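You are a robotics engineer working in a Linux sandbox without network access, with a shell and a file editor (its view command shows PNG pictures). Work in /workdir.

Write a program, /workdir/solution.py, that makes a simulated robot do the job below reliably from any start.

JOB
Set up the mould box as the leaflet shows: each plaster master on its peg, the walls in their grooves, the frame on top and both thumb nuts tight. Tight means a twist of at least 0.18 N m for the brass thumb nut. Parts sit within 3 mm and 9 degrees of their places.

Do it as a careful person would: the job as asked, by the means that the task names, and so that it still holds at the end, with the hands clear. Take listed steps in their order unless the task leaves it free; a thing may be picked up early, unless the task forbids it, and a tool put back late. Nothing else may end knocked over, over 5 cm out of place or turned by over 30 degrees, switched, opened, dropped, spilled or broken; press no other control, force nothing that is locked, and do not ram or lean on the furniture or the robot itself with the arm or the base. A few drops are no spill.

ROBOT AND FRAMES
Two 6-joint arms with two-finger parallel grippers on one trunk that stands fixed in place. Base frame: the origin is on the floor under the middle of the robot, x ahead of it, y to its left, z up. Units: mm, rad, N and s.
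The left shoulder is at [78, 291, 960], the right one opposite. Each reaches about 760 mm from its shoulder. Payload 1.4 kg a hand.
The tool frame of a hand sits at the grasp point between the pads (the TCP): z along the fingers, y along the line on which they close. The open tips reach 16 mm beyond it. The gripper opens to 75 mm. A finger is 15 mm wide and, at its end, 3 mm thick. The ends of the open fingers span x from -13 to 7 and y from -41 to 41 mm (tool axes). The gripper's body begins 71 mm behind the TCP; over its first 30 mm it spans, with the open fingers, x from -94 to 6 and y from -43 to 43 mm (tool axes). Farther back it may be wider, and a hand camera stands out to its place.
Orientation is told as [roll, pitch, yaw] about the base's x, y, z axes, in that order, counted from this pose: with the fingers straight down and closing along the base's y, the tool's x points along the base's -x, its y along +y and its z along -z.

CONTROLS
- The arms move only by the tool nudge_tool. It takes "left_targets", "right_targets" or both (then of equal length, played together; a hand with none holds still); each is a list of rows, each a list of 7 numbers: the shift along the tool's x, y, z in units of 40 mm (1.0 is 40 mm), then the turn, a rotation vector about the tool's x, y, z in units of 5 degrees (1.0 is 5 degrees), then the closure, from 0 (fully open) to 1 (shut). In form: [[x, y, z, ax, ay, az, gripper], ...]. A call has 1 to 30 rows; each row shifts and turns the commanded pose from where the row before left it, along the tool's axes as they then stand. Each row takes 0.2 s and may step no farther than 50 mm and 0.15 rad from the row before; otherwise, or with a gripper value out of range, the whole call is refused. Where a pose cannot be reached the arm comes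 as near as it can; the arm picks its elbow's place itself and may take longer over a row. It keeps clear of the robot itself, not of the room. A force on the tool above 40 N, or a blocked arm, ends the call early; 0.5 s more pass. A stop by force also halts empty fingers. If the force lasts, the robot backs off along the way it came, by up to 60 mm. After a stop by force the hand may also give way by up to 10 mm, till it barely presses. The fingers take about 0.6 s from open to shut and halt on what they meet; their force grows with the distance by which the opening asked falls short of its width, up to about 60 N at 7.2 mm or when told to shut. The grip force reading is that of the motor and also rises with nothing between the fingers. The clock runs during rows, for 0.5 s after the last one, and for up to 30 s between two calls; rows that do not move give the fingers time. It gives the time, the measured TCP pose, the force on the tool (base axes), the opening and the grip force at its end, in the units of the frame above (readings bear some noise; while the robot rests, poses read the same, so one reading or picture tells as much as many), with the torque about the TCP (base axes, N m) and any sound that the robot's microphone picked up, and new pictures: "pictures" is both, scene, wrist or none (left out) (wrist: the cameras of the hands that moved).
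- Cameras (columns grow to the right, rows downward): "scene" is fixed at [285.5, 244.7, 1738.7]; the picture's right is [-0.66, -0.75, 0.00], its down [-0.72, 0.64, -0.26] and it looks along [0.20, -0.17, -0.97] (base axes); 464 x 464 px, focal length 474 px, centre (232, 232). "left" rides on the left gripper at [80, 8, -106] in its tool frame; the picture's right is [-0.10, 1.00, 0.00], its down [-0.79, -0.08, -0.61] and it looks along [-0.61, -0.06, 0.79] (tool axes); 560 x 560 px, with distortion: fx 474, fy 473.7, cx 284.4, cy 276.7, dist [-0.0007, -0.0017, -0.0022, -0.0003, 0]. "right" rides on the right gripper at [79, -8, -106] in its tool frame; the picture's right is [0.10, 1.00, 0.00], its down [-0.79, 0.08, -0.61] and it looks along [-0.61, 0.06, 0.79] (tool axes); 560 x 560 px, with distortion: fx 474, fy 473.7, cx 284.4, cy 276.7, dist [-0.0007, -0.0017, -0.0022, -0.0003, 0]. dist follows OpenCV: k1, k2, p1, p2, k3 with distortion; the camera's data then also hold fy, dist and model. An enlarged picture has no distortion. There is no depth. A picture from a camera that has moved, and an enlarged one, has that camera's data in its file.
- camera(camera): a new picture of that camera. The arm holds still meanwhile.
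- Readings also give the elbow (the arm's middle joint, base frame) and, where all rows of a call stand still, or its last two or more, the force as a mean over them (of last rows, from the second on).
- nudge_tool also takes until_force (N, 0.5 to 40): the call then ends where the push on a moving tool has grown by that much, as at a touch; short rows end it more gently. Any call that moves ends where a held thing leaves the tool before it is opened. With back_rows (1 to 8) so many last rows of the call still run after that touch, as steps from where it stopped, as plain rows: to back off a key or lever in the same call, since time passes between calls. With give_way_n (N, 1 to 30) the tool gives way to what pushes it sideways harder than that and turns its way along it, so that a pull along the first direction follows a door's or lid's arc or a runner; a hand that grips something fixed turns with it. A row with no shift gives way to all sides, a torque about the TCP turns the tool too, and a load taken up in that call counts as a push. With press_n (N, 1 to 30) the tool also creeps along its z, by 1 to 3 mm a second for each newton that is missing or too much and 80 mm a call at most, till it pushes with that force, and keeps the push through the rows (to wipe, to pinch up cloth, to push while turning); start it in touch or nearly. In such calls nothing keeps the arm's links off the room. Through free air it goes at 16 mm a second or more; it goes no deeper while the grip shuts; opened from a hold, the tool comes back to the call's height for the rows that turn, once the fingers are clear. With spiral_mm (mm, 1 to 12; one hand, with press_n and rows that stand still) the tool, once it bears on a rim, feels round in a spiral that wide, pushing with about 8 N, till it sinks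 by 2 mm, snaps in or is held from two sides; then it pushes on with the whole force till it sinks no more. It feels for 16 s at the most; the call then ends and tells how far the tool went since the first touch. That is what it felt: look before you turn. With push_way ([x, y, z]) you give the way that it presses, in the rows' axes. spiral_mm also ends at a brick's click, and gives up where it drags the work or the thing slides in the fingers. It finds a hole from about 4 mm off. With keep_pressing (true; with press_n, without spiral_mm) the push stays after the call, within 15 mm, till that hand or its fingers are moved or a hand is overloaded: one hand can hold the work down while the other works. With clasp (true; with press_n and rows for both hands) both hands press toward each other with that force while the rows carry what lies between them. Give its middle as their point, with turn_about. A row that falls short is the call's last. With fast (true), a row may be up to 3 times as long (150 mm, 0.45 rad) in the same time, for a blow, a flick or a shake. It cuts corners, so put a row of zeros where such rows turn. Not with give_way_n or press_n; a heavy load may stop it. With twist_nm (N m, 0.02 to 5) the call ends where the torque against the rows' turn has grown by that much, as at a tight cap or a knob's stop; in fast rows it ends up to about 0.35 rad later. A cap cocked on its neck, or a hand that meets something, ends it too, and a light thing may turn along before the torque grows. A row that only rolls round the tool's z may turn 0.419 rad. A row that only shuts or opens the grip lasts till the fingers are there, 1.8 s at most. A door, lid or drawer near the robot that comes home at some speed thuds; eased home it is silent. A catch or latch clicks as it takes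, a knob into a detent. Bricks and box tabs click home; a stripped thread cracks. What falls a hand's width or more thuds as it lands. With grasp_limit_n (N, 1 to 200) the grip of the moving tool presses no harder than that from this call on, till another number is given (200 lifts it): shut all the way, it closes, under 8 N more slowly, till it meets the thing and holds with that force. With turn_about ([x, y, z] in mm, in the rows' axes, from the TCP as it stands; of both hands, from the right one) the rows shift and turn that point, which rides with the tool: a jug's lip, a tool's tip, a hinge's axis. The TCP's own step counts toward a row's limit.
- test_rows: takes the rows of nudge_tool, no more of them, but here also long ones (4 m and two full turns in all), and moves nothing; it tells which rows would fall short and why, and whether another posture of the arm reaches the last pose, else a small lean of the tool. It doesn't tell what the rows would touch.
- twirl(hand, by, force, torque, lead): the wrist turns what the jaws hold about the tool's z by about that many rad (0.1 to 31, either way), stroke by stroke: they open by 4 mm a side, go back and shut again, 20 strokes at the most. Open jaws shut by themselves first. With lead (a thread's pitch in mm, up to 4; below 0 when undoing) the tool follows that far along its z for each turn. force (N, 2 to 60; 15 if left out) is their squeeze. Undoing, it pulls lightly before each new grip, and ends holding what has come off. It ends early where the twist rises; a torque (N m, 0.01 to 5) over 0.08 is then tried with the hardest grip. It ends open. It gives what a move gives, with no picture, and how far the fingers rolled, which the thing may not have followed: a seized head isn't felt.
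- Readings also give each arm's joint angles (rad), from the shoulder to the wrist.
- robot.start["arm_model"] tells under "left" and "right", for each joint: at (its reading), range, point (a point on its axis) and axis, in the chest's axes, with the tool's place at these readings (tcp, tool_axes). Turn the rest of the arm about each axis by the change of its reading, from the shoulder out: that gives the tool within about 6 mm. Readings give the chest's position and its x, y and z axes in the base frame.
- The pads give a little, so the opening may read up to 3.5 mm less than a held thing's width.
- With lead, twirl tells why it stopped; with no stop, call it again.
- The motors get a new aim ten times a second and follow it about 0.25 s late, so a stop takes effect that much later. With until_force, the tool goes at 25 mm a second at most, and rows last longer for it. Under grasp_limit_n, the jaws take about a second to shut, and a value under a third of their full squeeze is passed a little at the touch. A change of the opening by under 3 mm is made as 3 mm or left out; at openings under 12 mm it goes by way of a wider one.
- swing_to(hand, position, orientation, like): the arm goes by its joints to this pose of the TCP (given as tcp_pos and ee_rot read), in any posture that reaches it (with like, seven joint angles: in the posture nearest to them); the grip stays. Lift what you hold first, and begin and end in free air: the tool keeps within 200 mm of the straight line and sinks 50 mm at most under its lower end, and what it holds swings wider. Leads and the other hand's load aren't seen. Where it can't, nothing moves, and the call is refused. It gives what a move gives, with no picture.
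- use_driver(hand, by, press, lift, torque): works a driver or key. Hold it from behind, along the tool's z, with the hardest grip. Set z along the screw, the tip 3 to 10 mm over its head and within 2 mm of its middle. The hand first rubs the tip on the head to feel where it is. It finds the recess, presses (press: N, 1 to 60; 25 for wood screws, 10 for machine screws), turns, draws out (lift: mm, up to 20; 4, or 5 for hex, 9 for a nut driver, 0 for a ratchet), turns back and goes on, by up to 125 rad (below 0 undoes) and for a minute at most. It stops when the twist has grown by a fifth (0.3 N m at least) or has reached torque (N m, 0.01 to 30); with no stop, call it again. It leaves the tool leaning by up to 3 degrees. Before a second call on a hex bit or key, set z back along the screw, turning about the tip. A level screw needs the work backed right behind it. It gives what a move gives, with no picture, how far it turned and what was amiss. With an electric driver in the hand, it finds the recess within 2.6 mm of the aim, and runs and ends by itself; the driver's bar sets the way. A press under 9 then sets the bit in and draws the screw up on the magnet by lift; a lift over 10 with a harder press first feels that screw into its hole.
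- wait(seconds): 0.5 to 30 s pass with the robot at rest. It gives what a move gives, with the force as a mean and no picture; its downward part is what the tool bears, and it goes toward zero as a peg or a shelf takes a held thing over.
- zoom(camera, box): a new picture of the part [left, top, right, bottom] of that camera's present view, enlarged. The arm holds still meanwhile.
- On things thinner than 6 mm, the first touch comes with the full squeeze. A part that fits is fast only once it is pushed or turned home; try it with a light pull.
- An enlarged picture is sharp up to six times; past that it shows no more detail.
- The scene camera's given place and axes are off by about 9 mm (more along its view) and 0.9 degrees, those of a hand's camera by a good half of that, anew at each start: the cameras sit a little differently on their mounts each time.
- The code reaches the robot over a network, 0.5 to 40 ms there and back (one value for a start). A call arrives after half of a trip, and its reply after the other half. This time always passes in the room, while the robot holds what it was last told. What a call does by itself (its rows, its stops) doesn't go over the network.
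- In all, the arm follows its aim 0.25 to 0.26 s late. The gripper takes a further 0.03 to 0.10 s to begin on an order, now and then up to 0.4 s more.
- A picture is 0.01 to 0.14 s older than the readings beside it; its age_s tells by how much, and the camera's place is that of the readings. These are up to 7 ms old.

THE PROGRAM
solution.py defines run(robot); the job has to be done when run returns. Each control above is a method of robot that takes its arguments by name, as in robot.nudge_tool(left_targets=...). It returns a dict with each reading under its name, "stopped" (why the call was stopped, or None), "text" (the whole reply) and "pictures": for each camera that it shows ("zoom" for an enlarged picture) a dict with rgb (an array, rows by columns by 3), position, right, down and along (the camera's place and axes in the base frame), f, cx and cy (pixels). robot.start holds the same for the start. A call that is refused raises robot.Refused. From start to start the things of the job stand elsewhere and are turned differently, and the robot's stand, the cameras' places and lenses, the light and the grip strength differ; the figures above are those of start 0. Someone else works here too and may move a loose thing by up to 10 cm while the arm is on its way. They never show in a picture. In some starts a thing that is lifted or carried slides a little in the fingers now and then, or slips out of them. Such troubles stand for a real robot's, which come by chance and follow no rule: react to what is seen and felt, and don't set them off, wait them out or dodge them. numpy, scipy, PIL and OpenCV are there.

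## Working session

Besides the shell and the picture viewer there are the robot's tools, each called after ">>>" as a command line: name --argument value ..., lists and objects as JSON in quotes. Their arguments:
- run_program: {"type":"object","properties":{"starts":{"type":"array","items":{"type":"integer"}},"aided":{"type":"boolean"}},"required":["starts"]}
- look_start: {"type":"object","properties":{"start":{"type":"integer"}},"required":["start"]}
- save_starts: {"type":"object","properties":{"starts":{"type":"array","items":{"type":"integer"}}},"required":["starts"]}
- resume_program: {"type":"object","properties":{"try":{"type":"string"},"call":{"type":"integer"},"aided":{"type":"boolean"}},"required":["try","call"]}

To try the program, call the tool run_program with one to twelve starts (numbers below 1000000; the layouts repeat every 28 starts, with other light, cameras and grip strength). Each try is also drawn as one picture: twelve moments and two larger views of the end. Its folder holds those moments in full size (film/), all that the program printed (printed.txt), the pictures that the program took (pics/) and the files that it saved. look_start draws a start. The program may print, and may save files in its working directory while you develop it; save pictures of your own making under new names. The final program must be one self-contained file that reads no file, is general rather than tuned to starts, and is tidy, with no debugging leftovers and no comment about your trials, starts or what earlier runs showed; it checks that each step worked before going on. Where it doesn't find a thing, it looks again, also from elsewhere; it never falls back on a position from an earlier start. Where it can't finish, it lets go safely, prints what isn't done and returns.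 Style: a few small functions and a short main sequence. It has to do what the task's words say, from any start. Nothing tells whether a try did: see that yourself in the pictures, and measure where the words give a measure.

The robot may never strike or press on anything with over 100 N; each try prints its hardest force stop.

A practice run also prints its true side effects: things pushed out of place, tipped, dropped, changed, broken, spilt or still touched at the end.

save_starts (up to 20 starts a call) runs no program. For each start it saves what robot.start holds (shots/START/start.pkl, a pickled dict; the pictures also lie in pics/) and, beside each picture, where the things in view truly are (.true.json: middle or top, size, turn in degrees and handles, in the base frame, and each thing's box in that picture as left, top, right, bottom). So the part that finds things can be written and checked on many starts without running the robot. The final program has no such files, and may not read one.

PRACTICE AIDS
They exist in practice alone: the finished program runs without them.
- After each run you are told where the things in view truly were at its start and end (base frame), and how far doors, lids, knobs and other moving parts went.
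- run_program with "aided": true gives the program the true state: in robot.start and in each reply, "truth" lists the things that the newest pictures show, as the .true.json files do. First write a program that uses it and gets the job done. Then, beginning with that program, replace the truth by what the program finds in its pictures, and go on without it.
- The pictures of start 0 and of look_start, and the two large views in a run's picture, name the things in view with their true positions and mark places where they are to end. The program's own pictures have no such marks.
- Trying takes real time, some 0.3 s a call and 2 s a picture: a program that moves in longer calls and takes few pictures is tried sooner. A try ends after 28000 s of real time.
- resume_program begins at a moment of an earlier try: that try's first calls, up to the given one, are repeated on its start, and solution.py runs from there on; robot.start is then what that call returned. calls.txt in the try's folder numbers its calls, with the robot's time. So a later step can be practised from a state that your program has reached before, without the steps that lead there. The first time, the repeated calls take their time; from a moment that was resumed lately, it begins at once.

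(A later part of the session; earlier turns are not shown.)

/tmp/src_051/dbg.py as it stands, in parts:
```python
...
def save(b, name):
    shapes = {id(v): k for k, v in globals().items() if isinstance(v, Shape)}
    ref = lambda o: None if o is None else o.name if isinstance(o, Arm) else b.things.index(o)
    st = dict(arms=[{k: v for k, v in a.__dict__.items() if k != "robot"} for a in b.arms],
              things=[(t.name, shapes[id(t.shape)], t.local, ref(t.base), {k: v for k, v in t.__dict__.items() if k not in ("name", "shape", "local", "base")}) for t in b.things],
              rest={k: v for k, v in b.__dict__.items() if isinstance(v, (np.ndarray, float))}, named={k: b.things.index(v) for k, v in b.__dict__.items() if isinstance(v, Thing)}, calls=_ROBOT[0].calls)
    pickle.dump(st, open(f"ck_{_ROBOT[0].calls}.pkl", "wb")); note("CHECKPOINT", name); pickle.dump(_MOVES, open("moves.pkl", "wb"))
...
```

View /workdir/v/wrest.png

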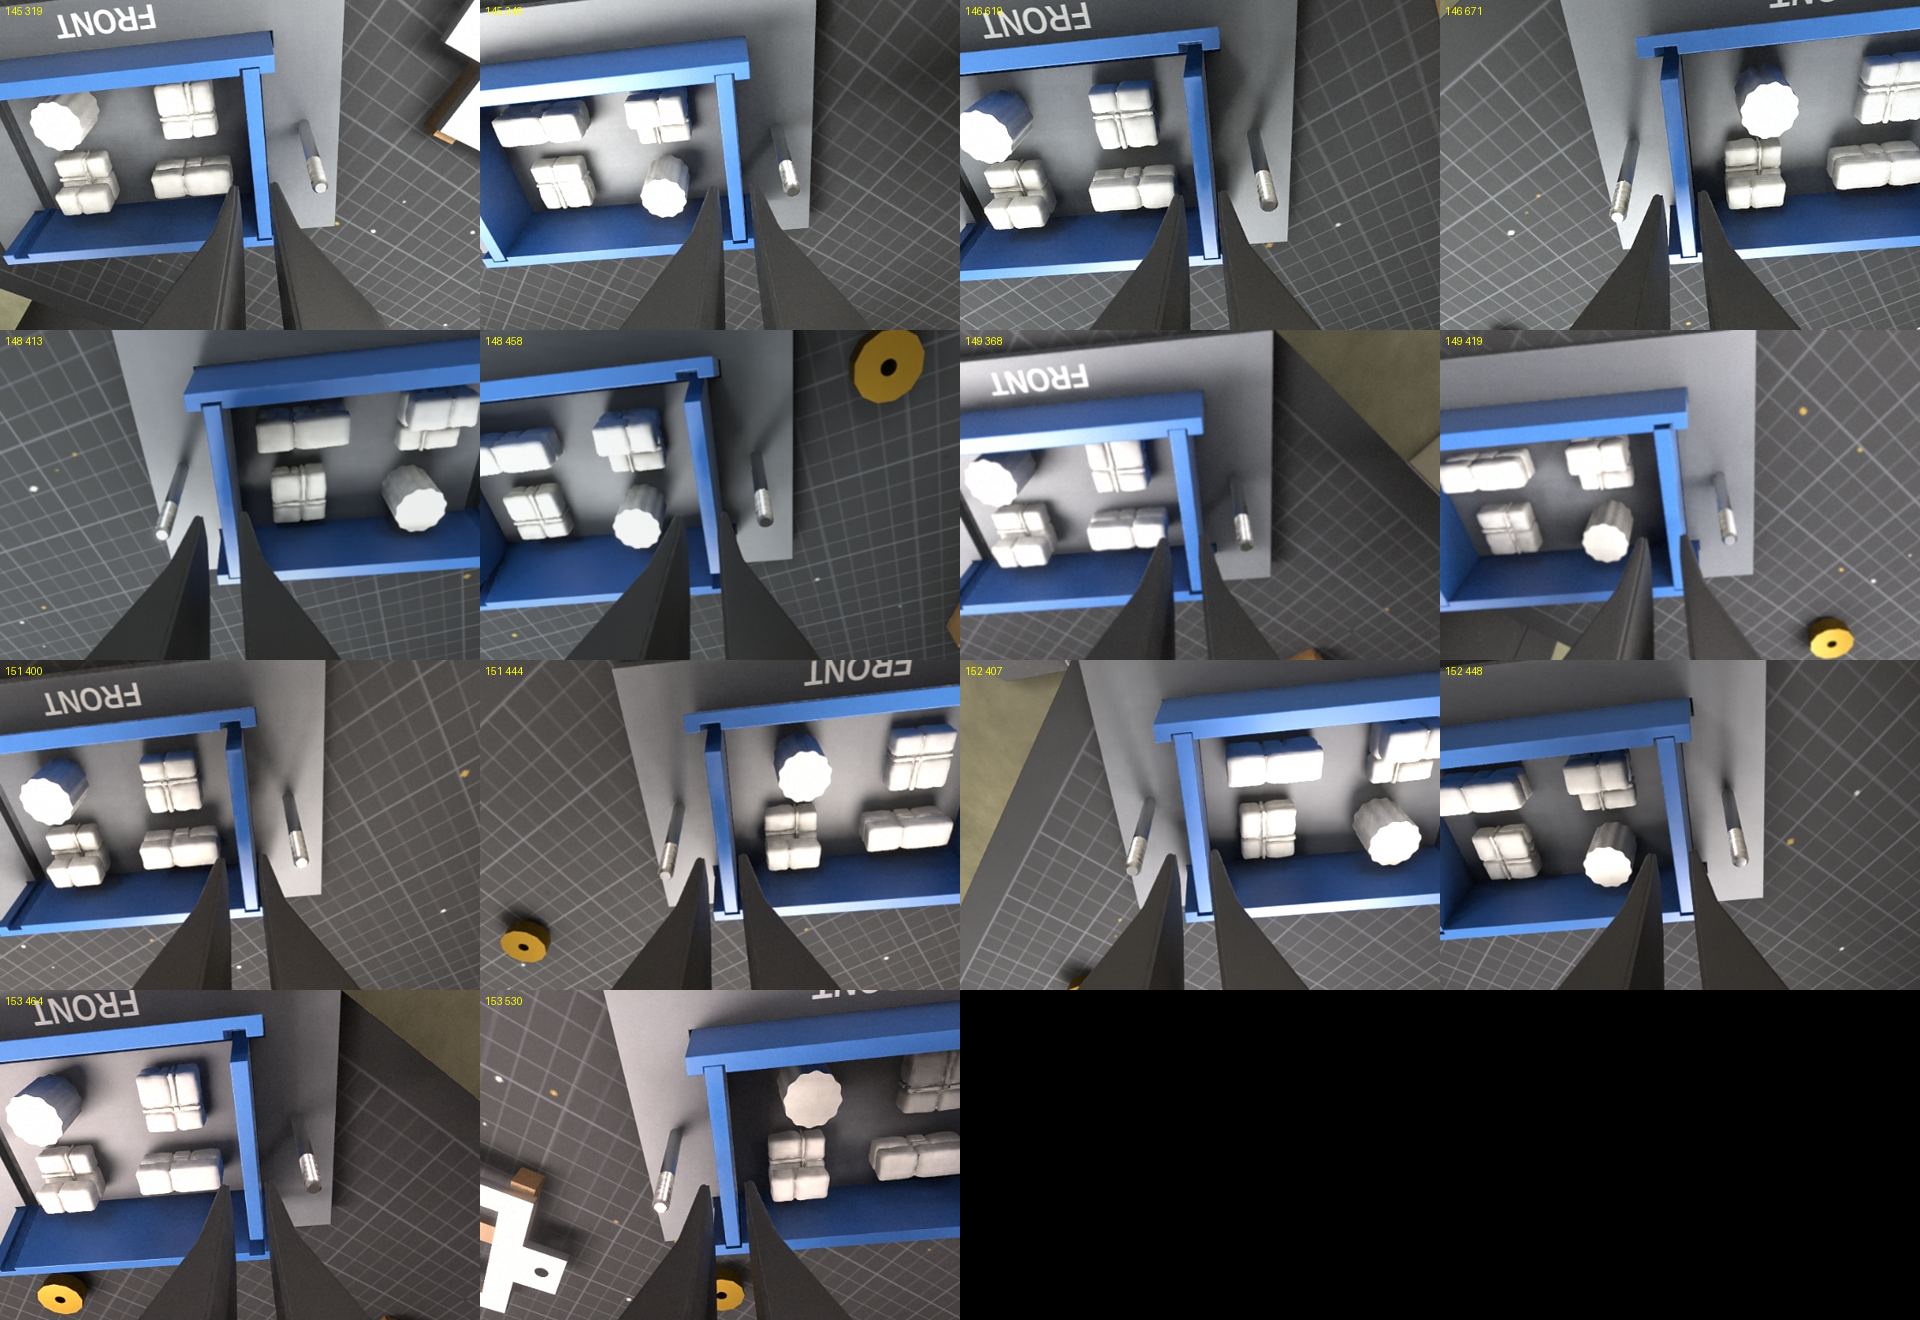

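```bash
cd /workdir && python3 - <<'E'
from PIL import Image, ImageDraw
S=[(146,622),(146,631),(146,674),(146,683),(148,461),(148,474),(148,477),(148,486),(151,403),(151,412),(151,447),(151,456),(153,467),(153,476),(153,479),(153,490)]
W=Image.new('RGB',(480*4,330*4))
for i,(s,n) in enumerate(S):
    im=Image.open(f'runs/055_start{s}/pics/{n:03d}_left.png').convert('RGB').crop((0,0,560,385)).resize((480,330)); ImageDraw.Draw(im).text((5,5),f'{s} {n}',fill=(255,255,0)); W.paste(im,(480*(i%4),330*(i//4)))
W.save('v/wrest2.png')
S=[(149,'437_right'),(149,'452_right'),(149,'483_right'),(149,'514_right'),(149,'850_left'),(149,'904_right')]
W=Image.new('RGB',(560*3,560*2))
for i,(s,n) in enumerate(S):
    im=Image.open(f'runs/055_start{s}/pics/{n}.png').convert('RGB'); ImageDraw.Draw(im).text((5,5),f'{s} {n}',fill=(255,255,0)); W.paste(im,(560*(i%3),560*(i//3)))
W.save('v/w149.png')
E
for s in $(seq 142 153); do echo "== $s"; cat runs/055_start$s/printed.txt; done; grep -n "^def " solution.py | sed -n '95,175p'
```

```text
== 142
Trying again: the fingers missed the double step.
Trying again: the double step has moved.
The mould box is set up.
== 143
The mould box is set up.
== 144
The mould box is set up.
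== 145
The mould box is set up.
== 146
Trying again: the left hand lost its load or met something.
Trying again: the left hand lost its load or met something.
The mould box is set up.
== 147
The mould box is set up.
== 148
The mould box is set up.
== 149
The mould box is set up.
== 150
The mould box is set up.
== 151
The mould box is set up.
== 152
Trying again: the plate is not where it was.
Trying again: it found no way there; nothing moved.
Trying again: the right hand fell short.
Trying again: the right hand fell short.
The mould box is set up.
== 153
Trying again: the double step is not where it was.
The mould box is set up.
1496:def sight(bench, view, thing, reach, spread=STANDING, others=()):
1508:def seek(bench, view, thing, reach=5):
1518:def slid_poses(arm, T, along, down, turns):
1527:def fit_load(bench, arm, view):
1543:def relief(view, points):
1552:def note_looks(thing, view):
1560:def track_load(arm, thing, view):
1572:def check_load(bench, arm, view):
1584:def come_over(bench, arm, T):
1591:def aim_anew(bench, plan, guide, reach):
1599:def come_round(bench, plan, guide):
1624:def grasp(bench, plan, force):
1636:def pick_up(bench, plan):
1650:def let_go(arm, thing, T, base=None, extra=RELEASE):
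1658:def put_down(bench, plan):
1673:def slide(bench, plan, body):
1691:def off_seat(bench, thing, seat):
1696:def height_over(bench, thing, seat):
1702:def over_seat(bench, arm, seat, height, offset=(0, 0)):
1707:def observe(bench, arm):
1713:def line_up(bench, arm, seat, rim, offset):
1722:def lower_in(bench, arm, seat):
1748:def press_home(bench, arm, seat, offset):
1770:def look_at_seat(bench, view, thing, seat, home=True):
1778:def straighten(bench, wall):
1789:def keep_upright(bench, view):
1800:def seat_part(bench, plan, seat):
1824:def on_nut(nut, yaw, dz=0.0):
1828:def widest_stroke(bench, arm, nut):
1841:def round_nut(arm, nut, start, end, dz=0.0):
1846:def take_nut(bench, arm, nut, yaw):
1859:def stroke(arm, nut, yaw, last, twist):
1880:def screw(bench, nut, turns, twist):
1899:def tighten(bench):
1927:def corners_of(shape):
1931:def pinches(bench, thing):
1943:def postures(picks, rests):
1954:def righting_plan(bench, thing, picks):
1970:def look_closely(bench, thing, point):
1988:def socket_shows(T, views, solids):
1996:def find_lying(shape, point, views, solids):
2014:def unexplained(bench, thing, view):
2034:def colour_map(colours, z):
2044:def likely_spots(bench, thing, views, allowed):
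2061:def fit_freely(bench, thing, T, views, reach):
2066:def likely_pose(bench, thing, views):
2083:def inspect_large(bench, thing, views):
2093:def inspect(bench, thing, spot):
2103:def stands(T):
2107:def look_for_fallen(bench, views):
2117:def stand_up(bench, thing):
2131:def edge_grips(wall):
2147:def lies(thing):
2151:def edge_ways(bench, wall):
2162:def meeting(give, take):
2174:def take_over(bench, take):
2184:def hand_over(bench, give, take):
2202:def raise_wall(bench, wall):
2220:def relay(bench, plan):
2226:def drag(bench, body, planner):
2239:def slide_holder(bench, distance):
2245:def bring_plate(bench):
2255:def unblock(bench, thing):
2270:def fetch(bench, shape, seat):
2297:def stand_load(bench, arm):
2313:def clear_hand(bench, arm, keep_load):
2326:def fill_seat(bench, shape, seat):
2344:def assemble(bench):
2351:def over_plate(bench, thing):
2355:def work(bench):
2377:def finish(bench):
2388:def run(robot):
```

View /workdir/v/wrest2.png

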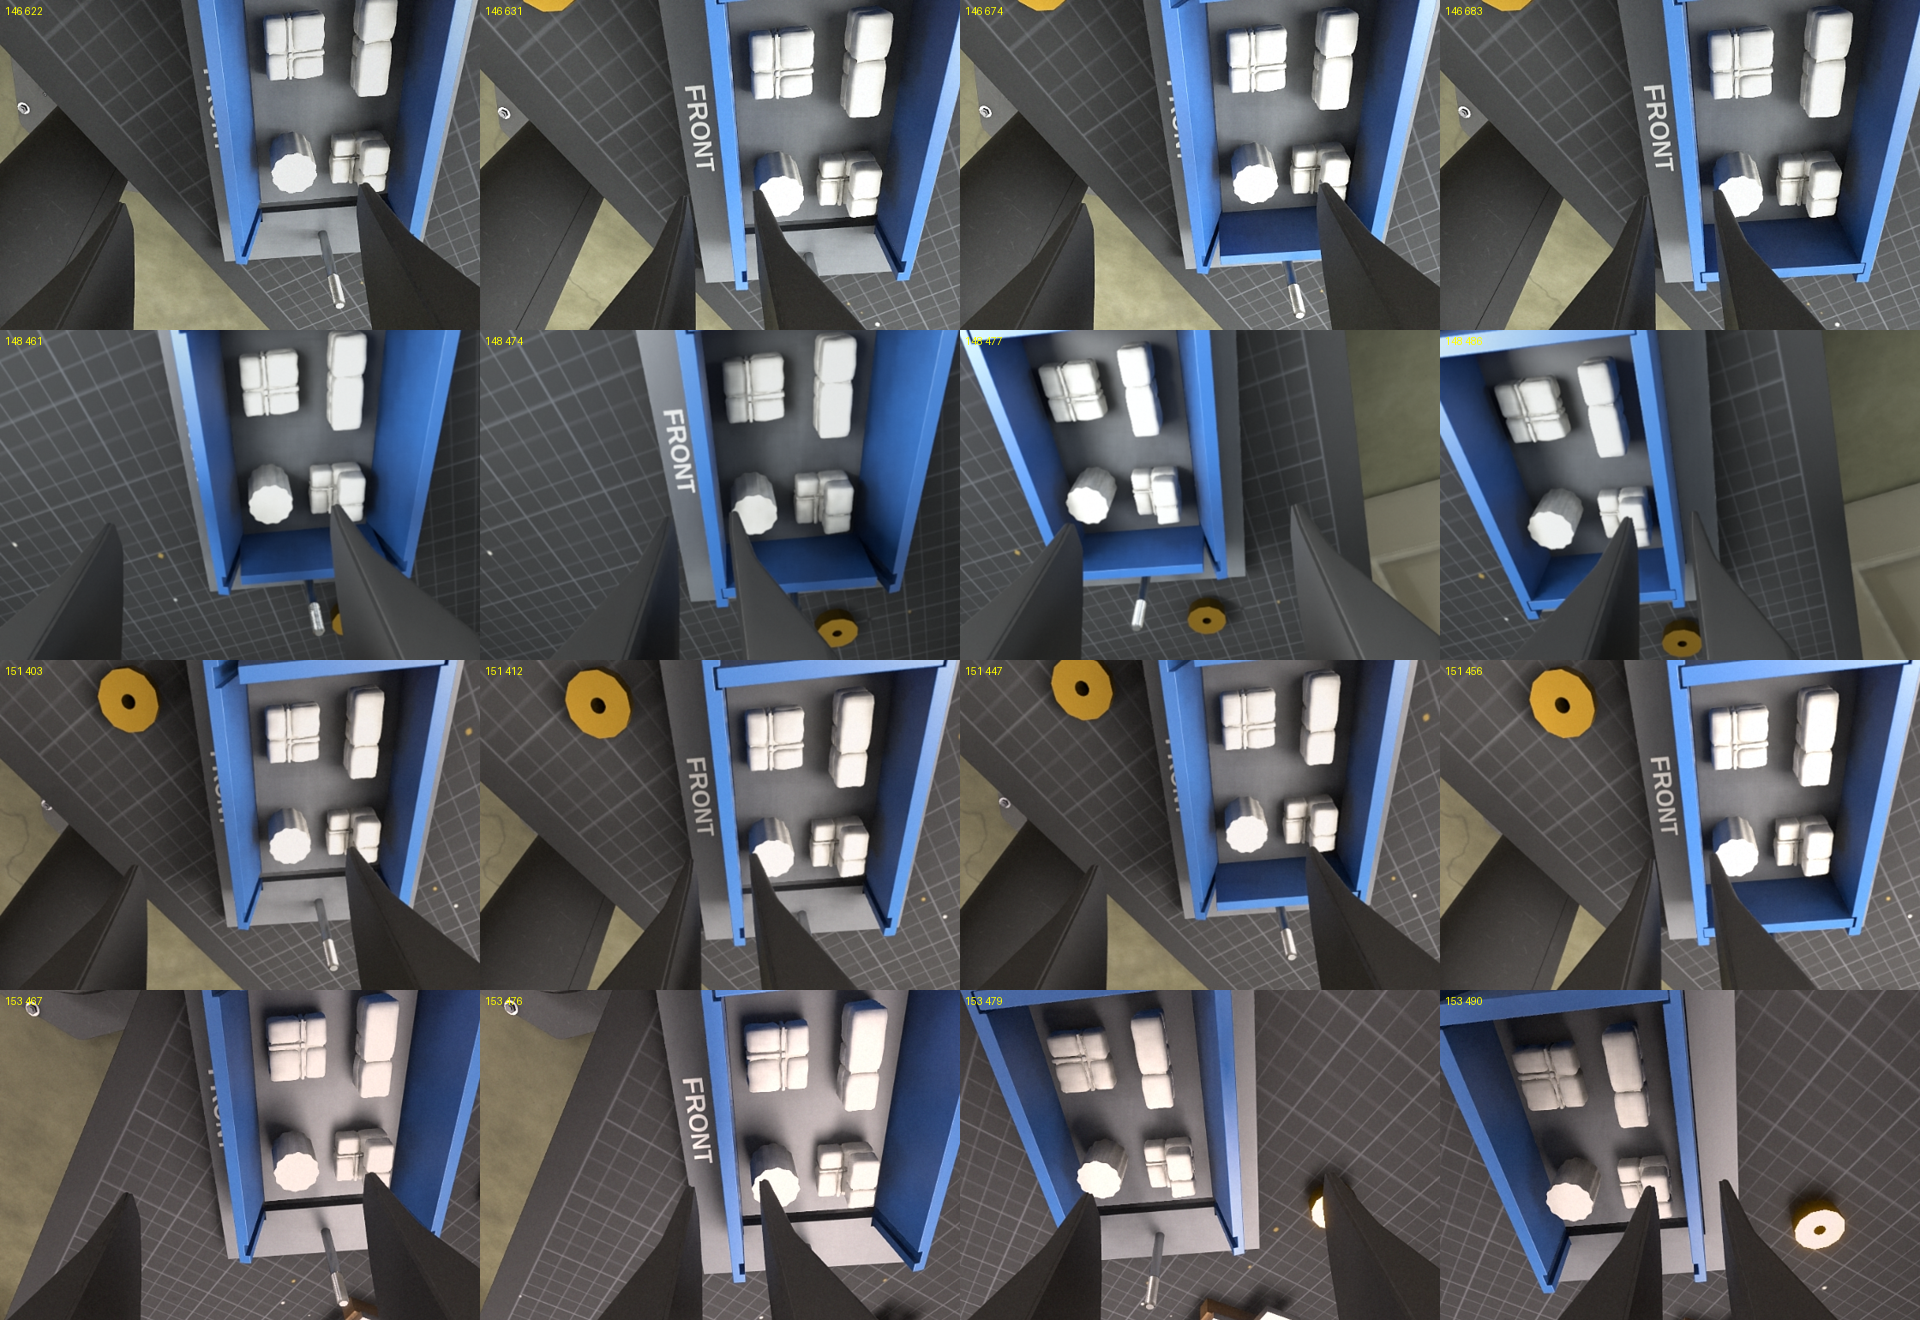

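View /workdir/v/w149.png

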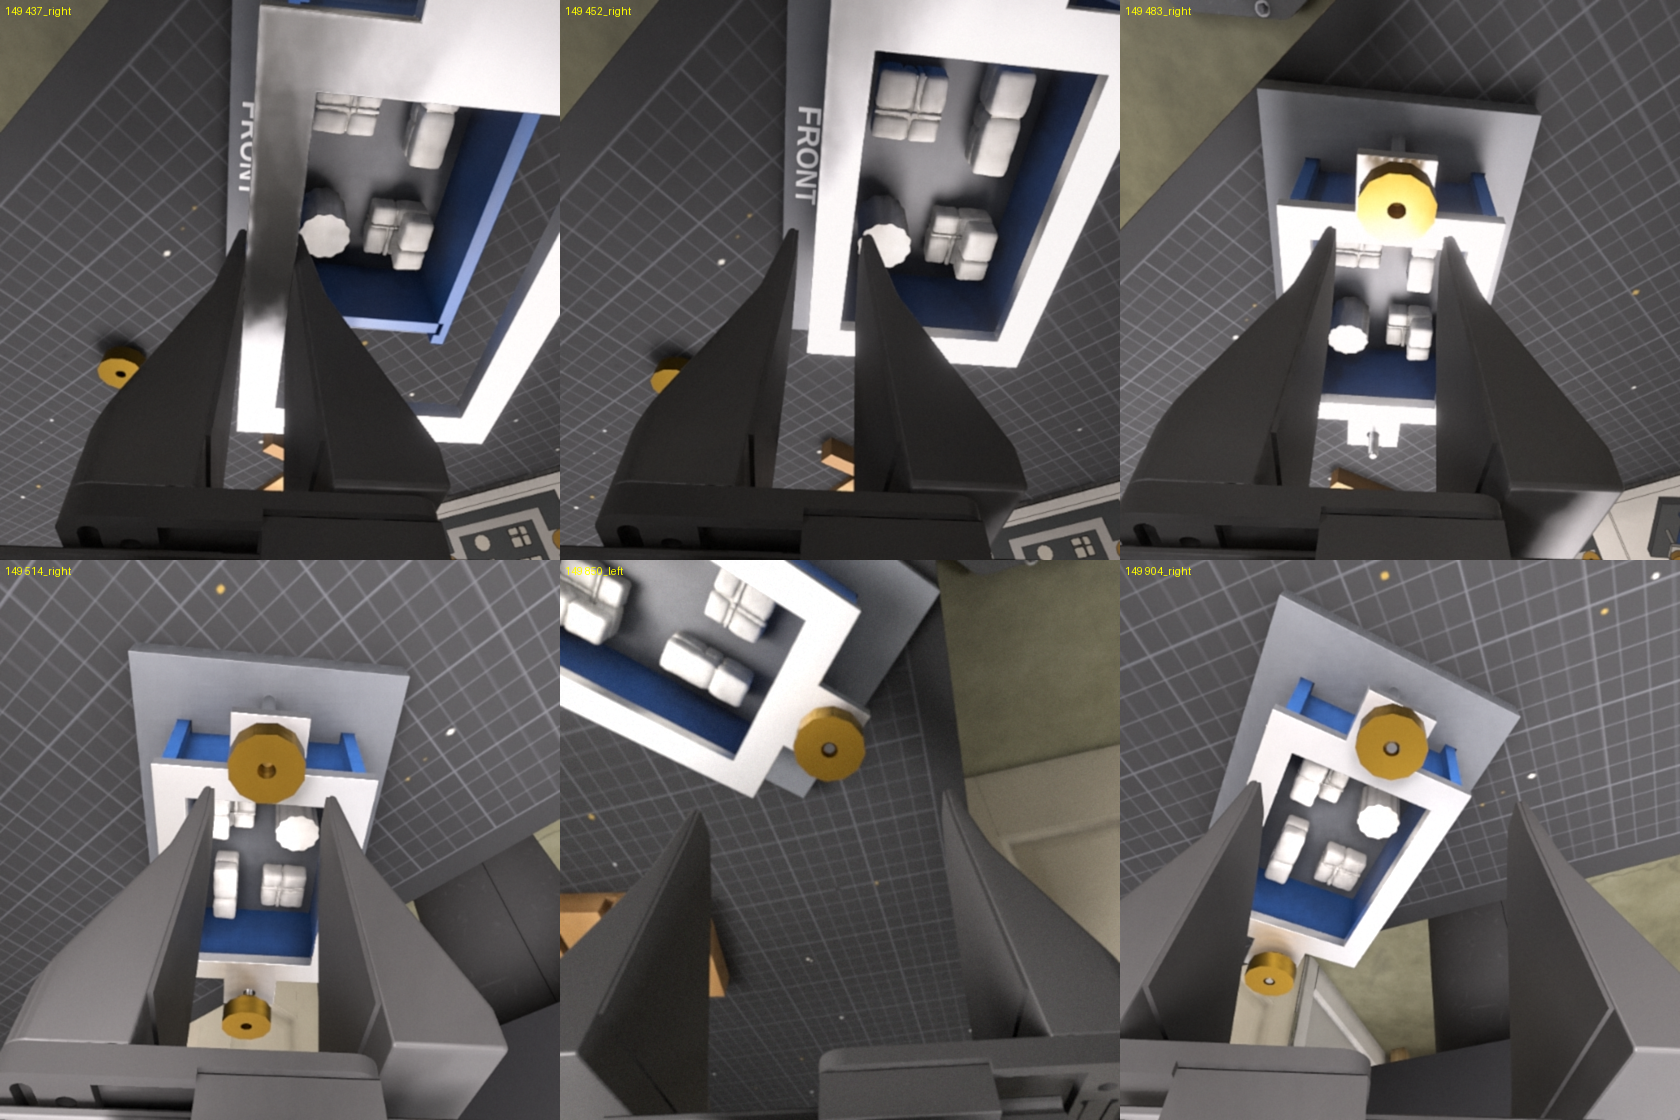

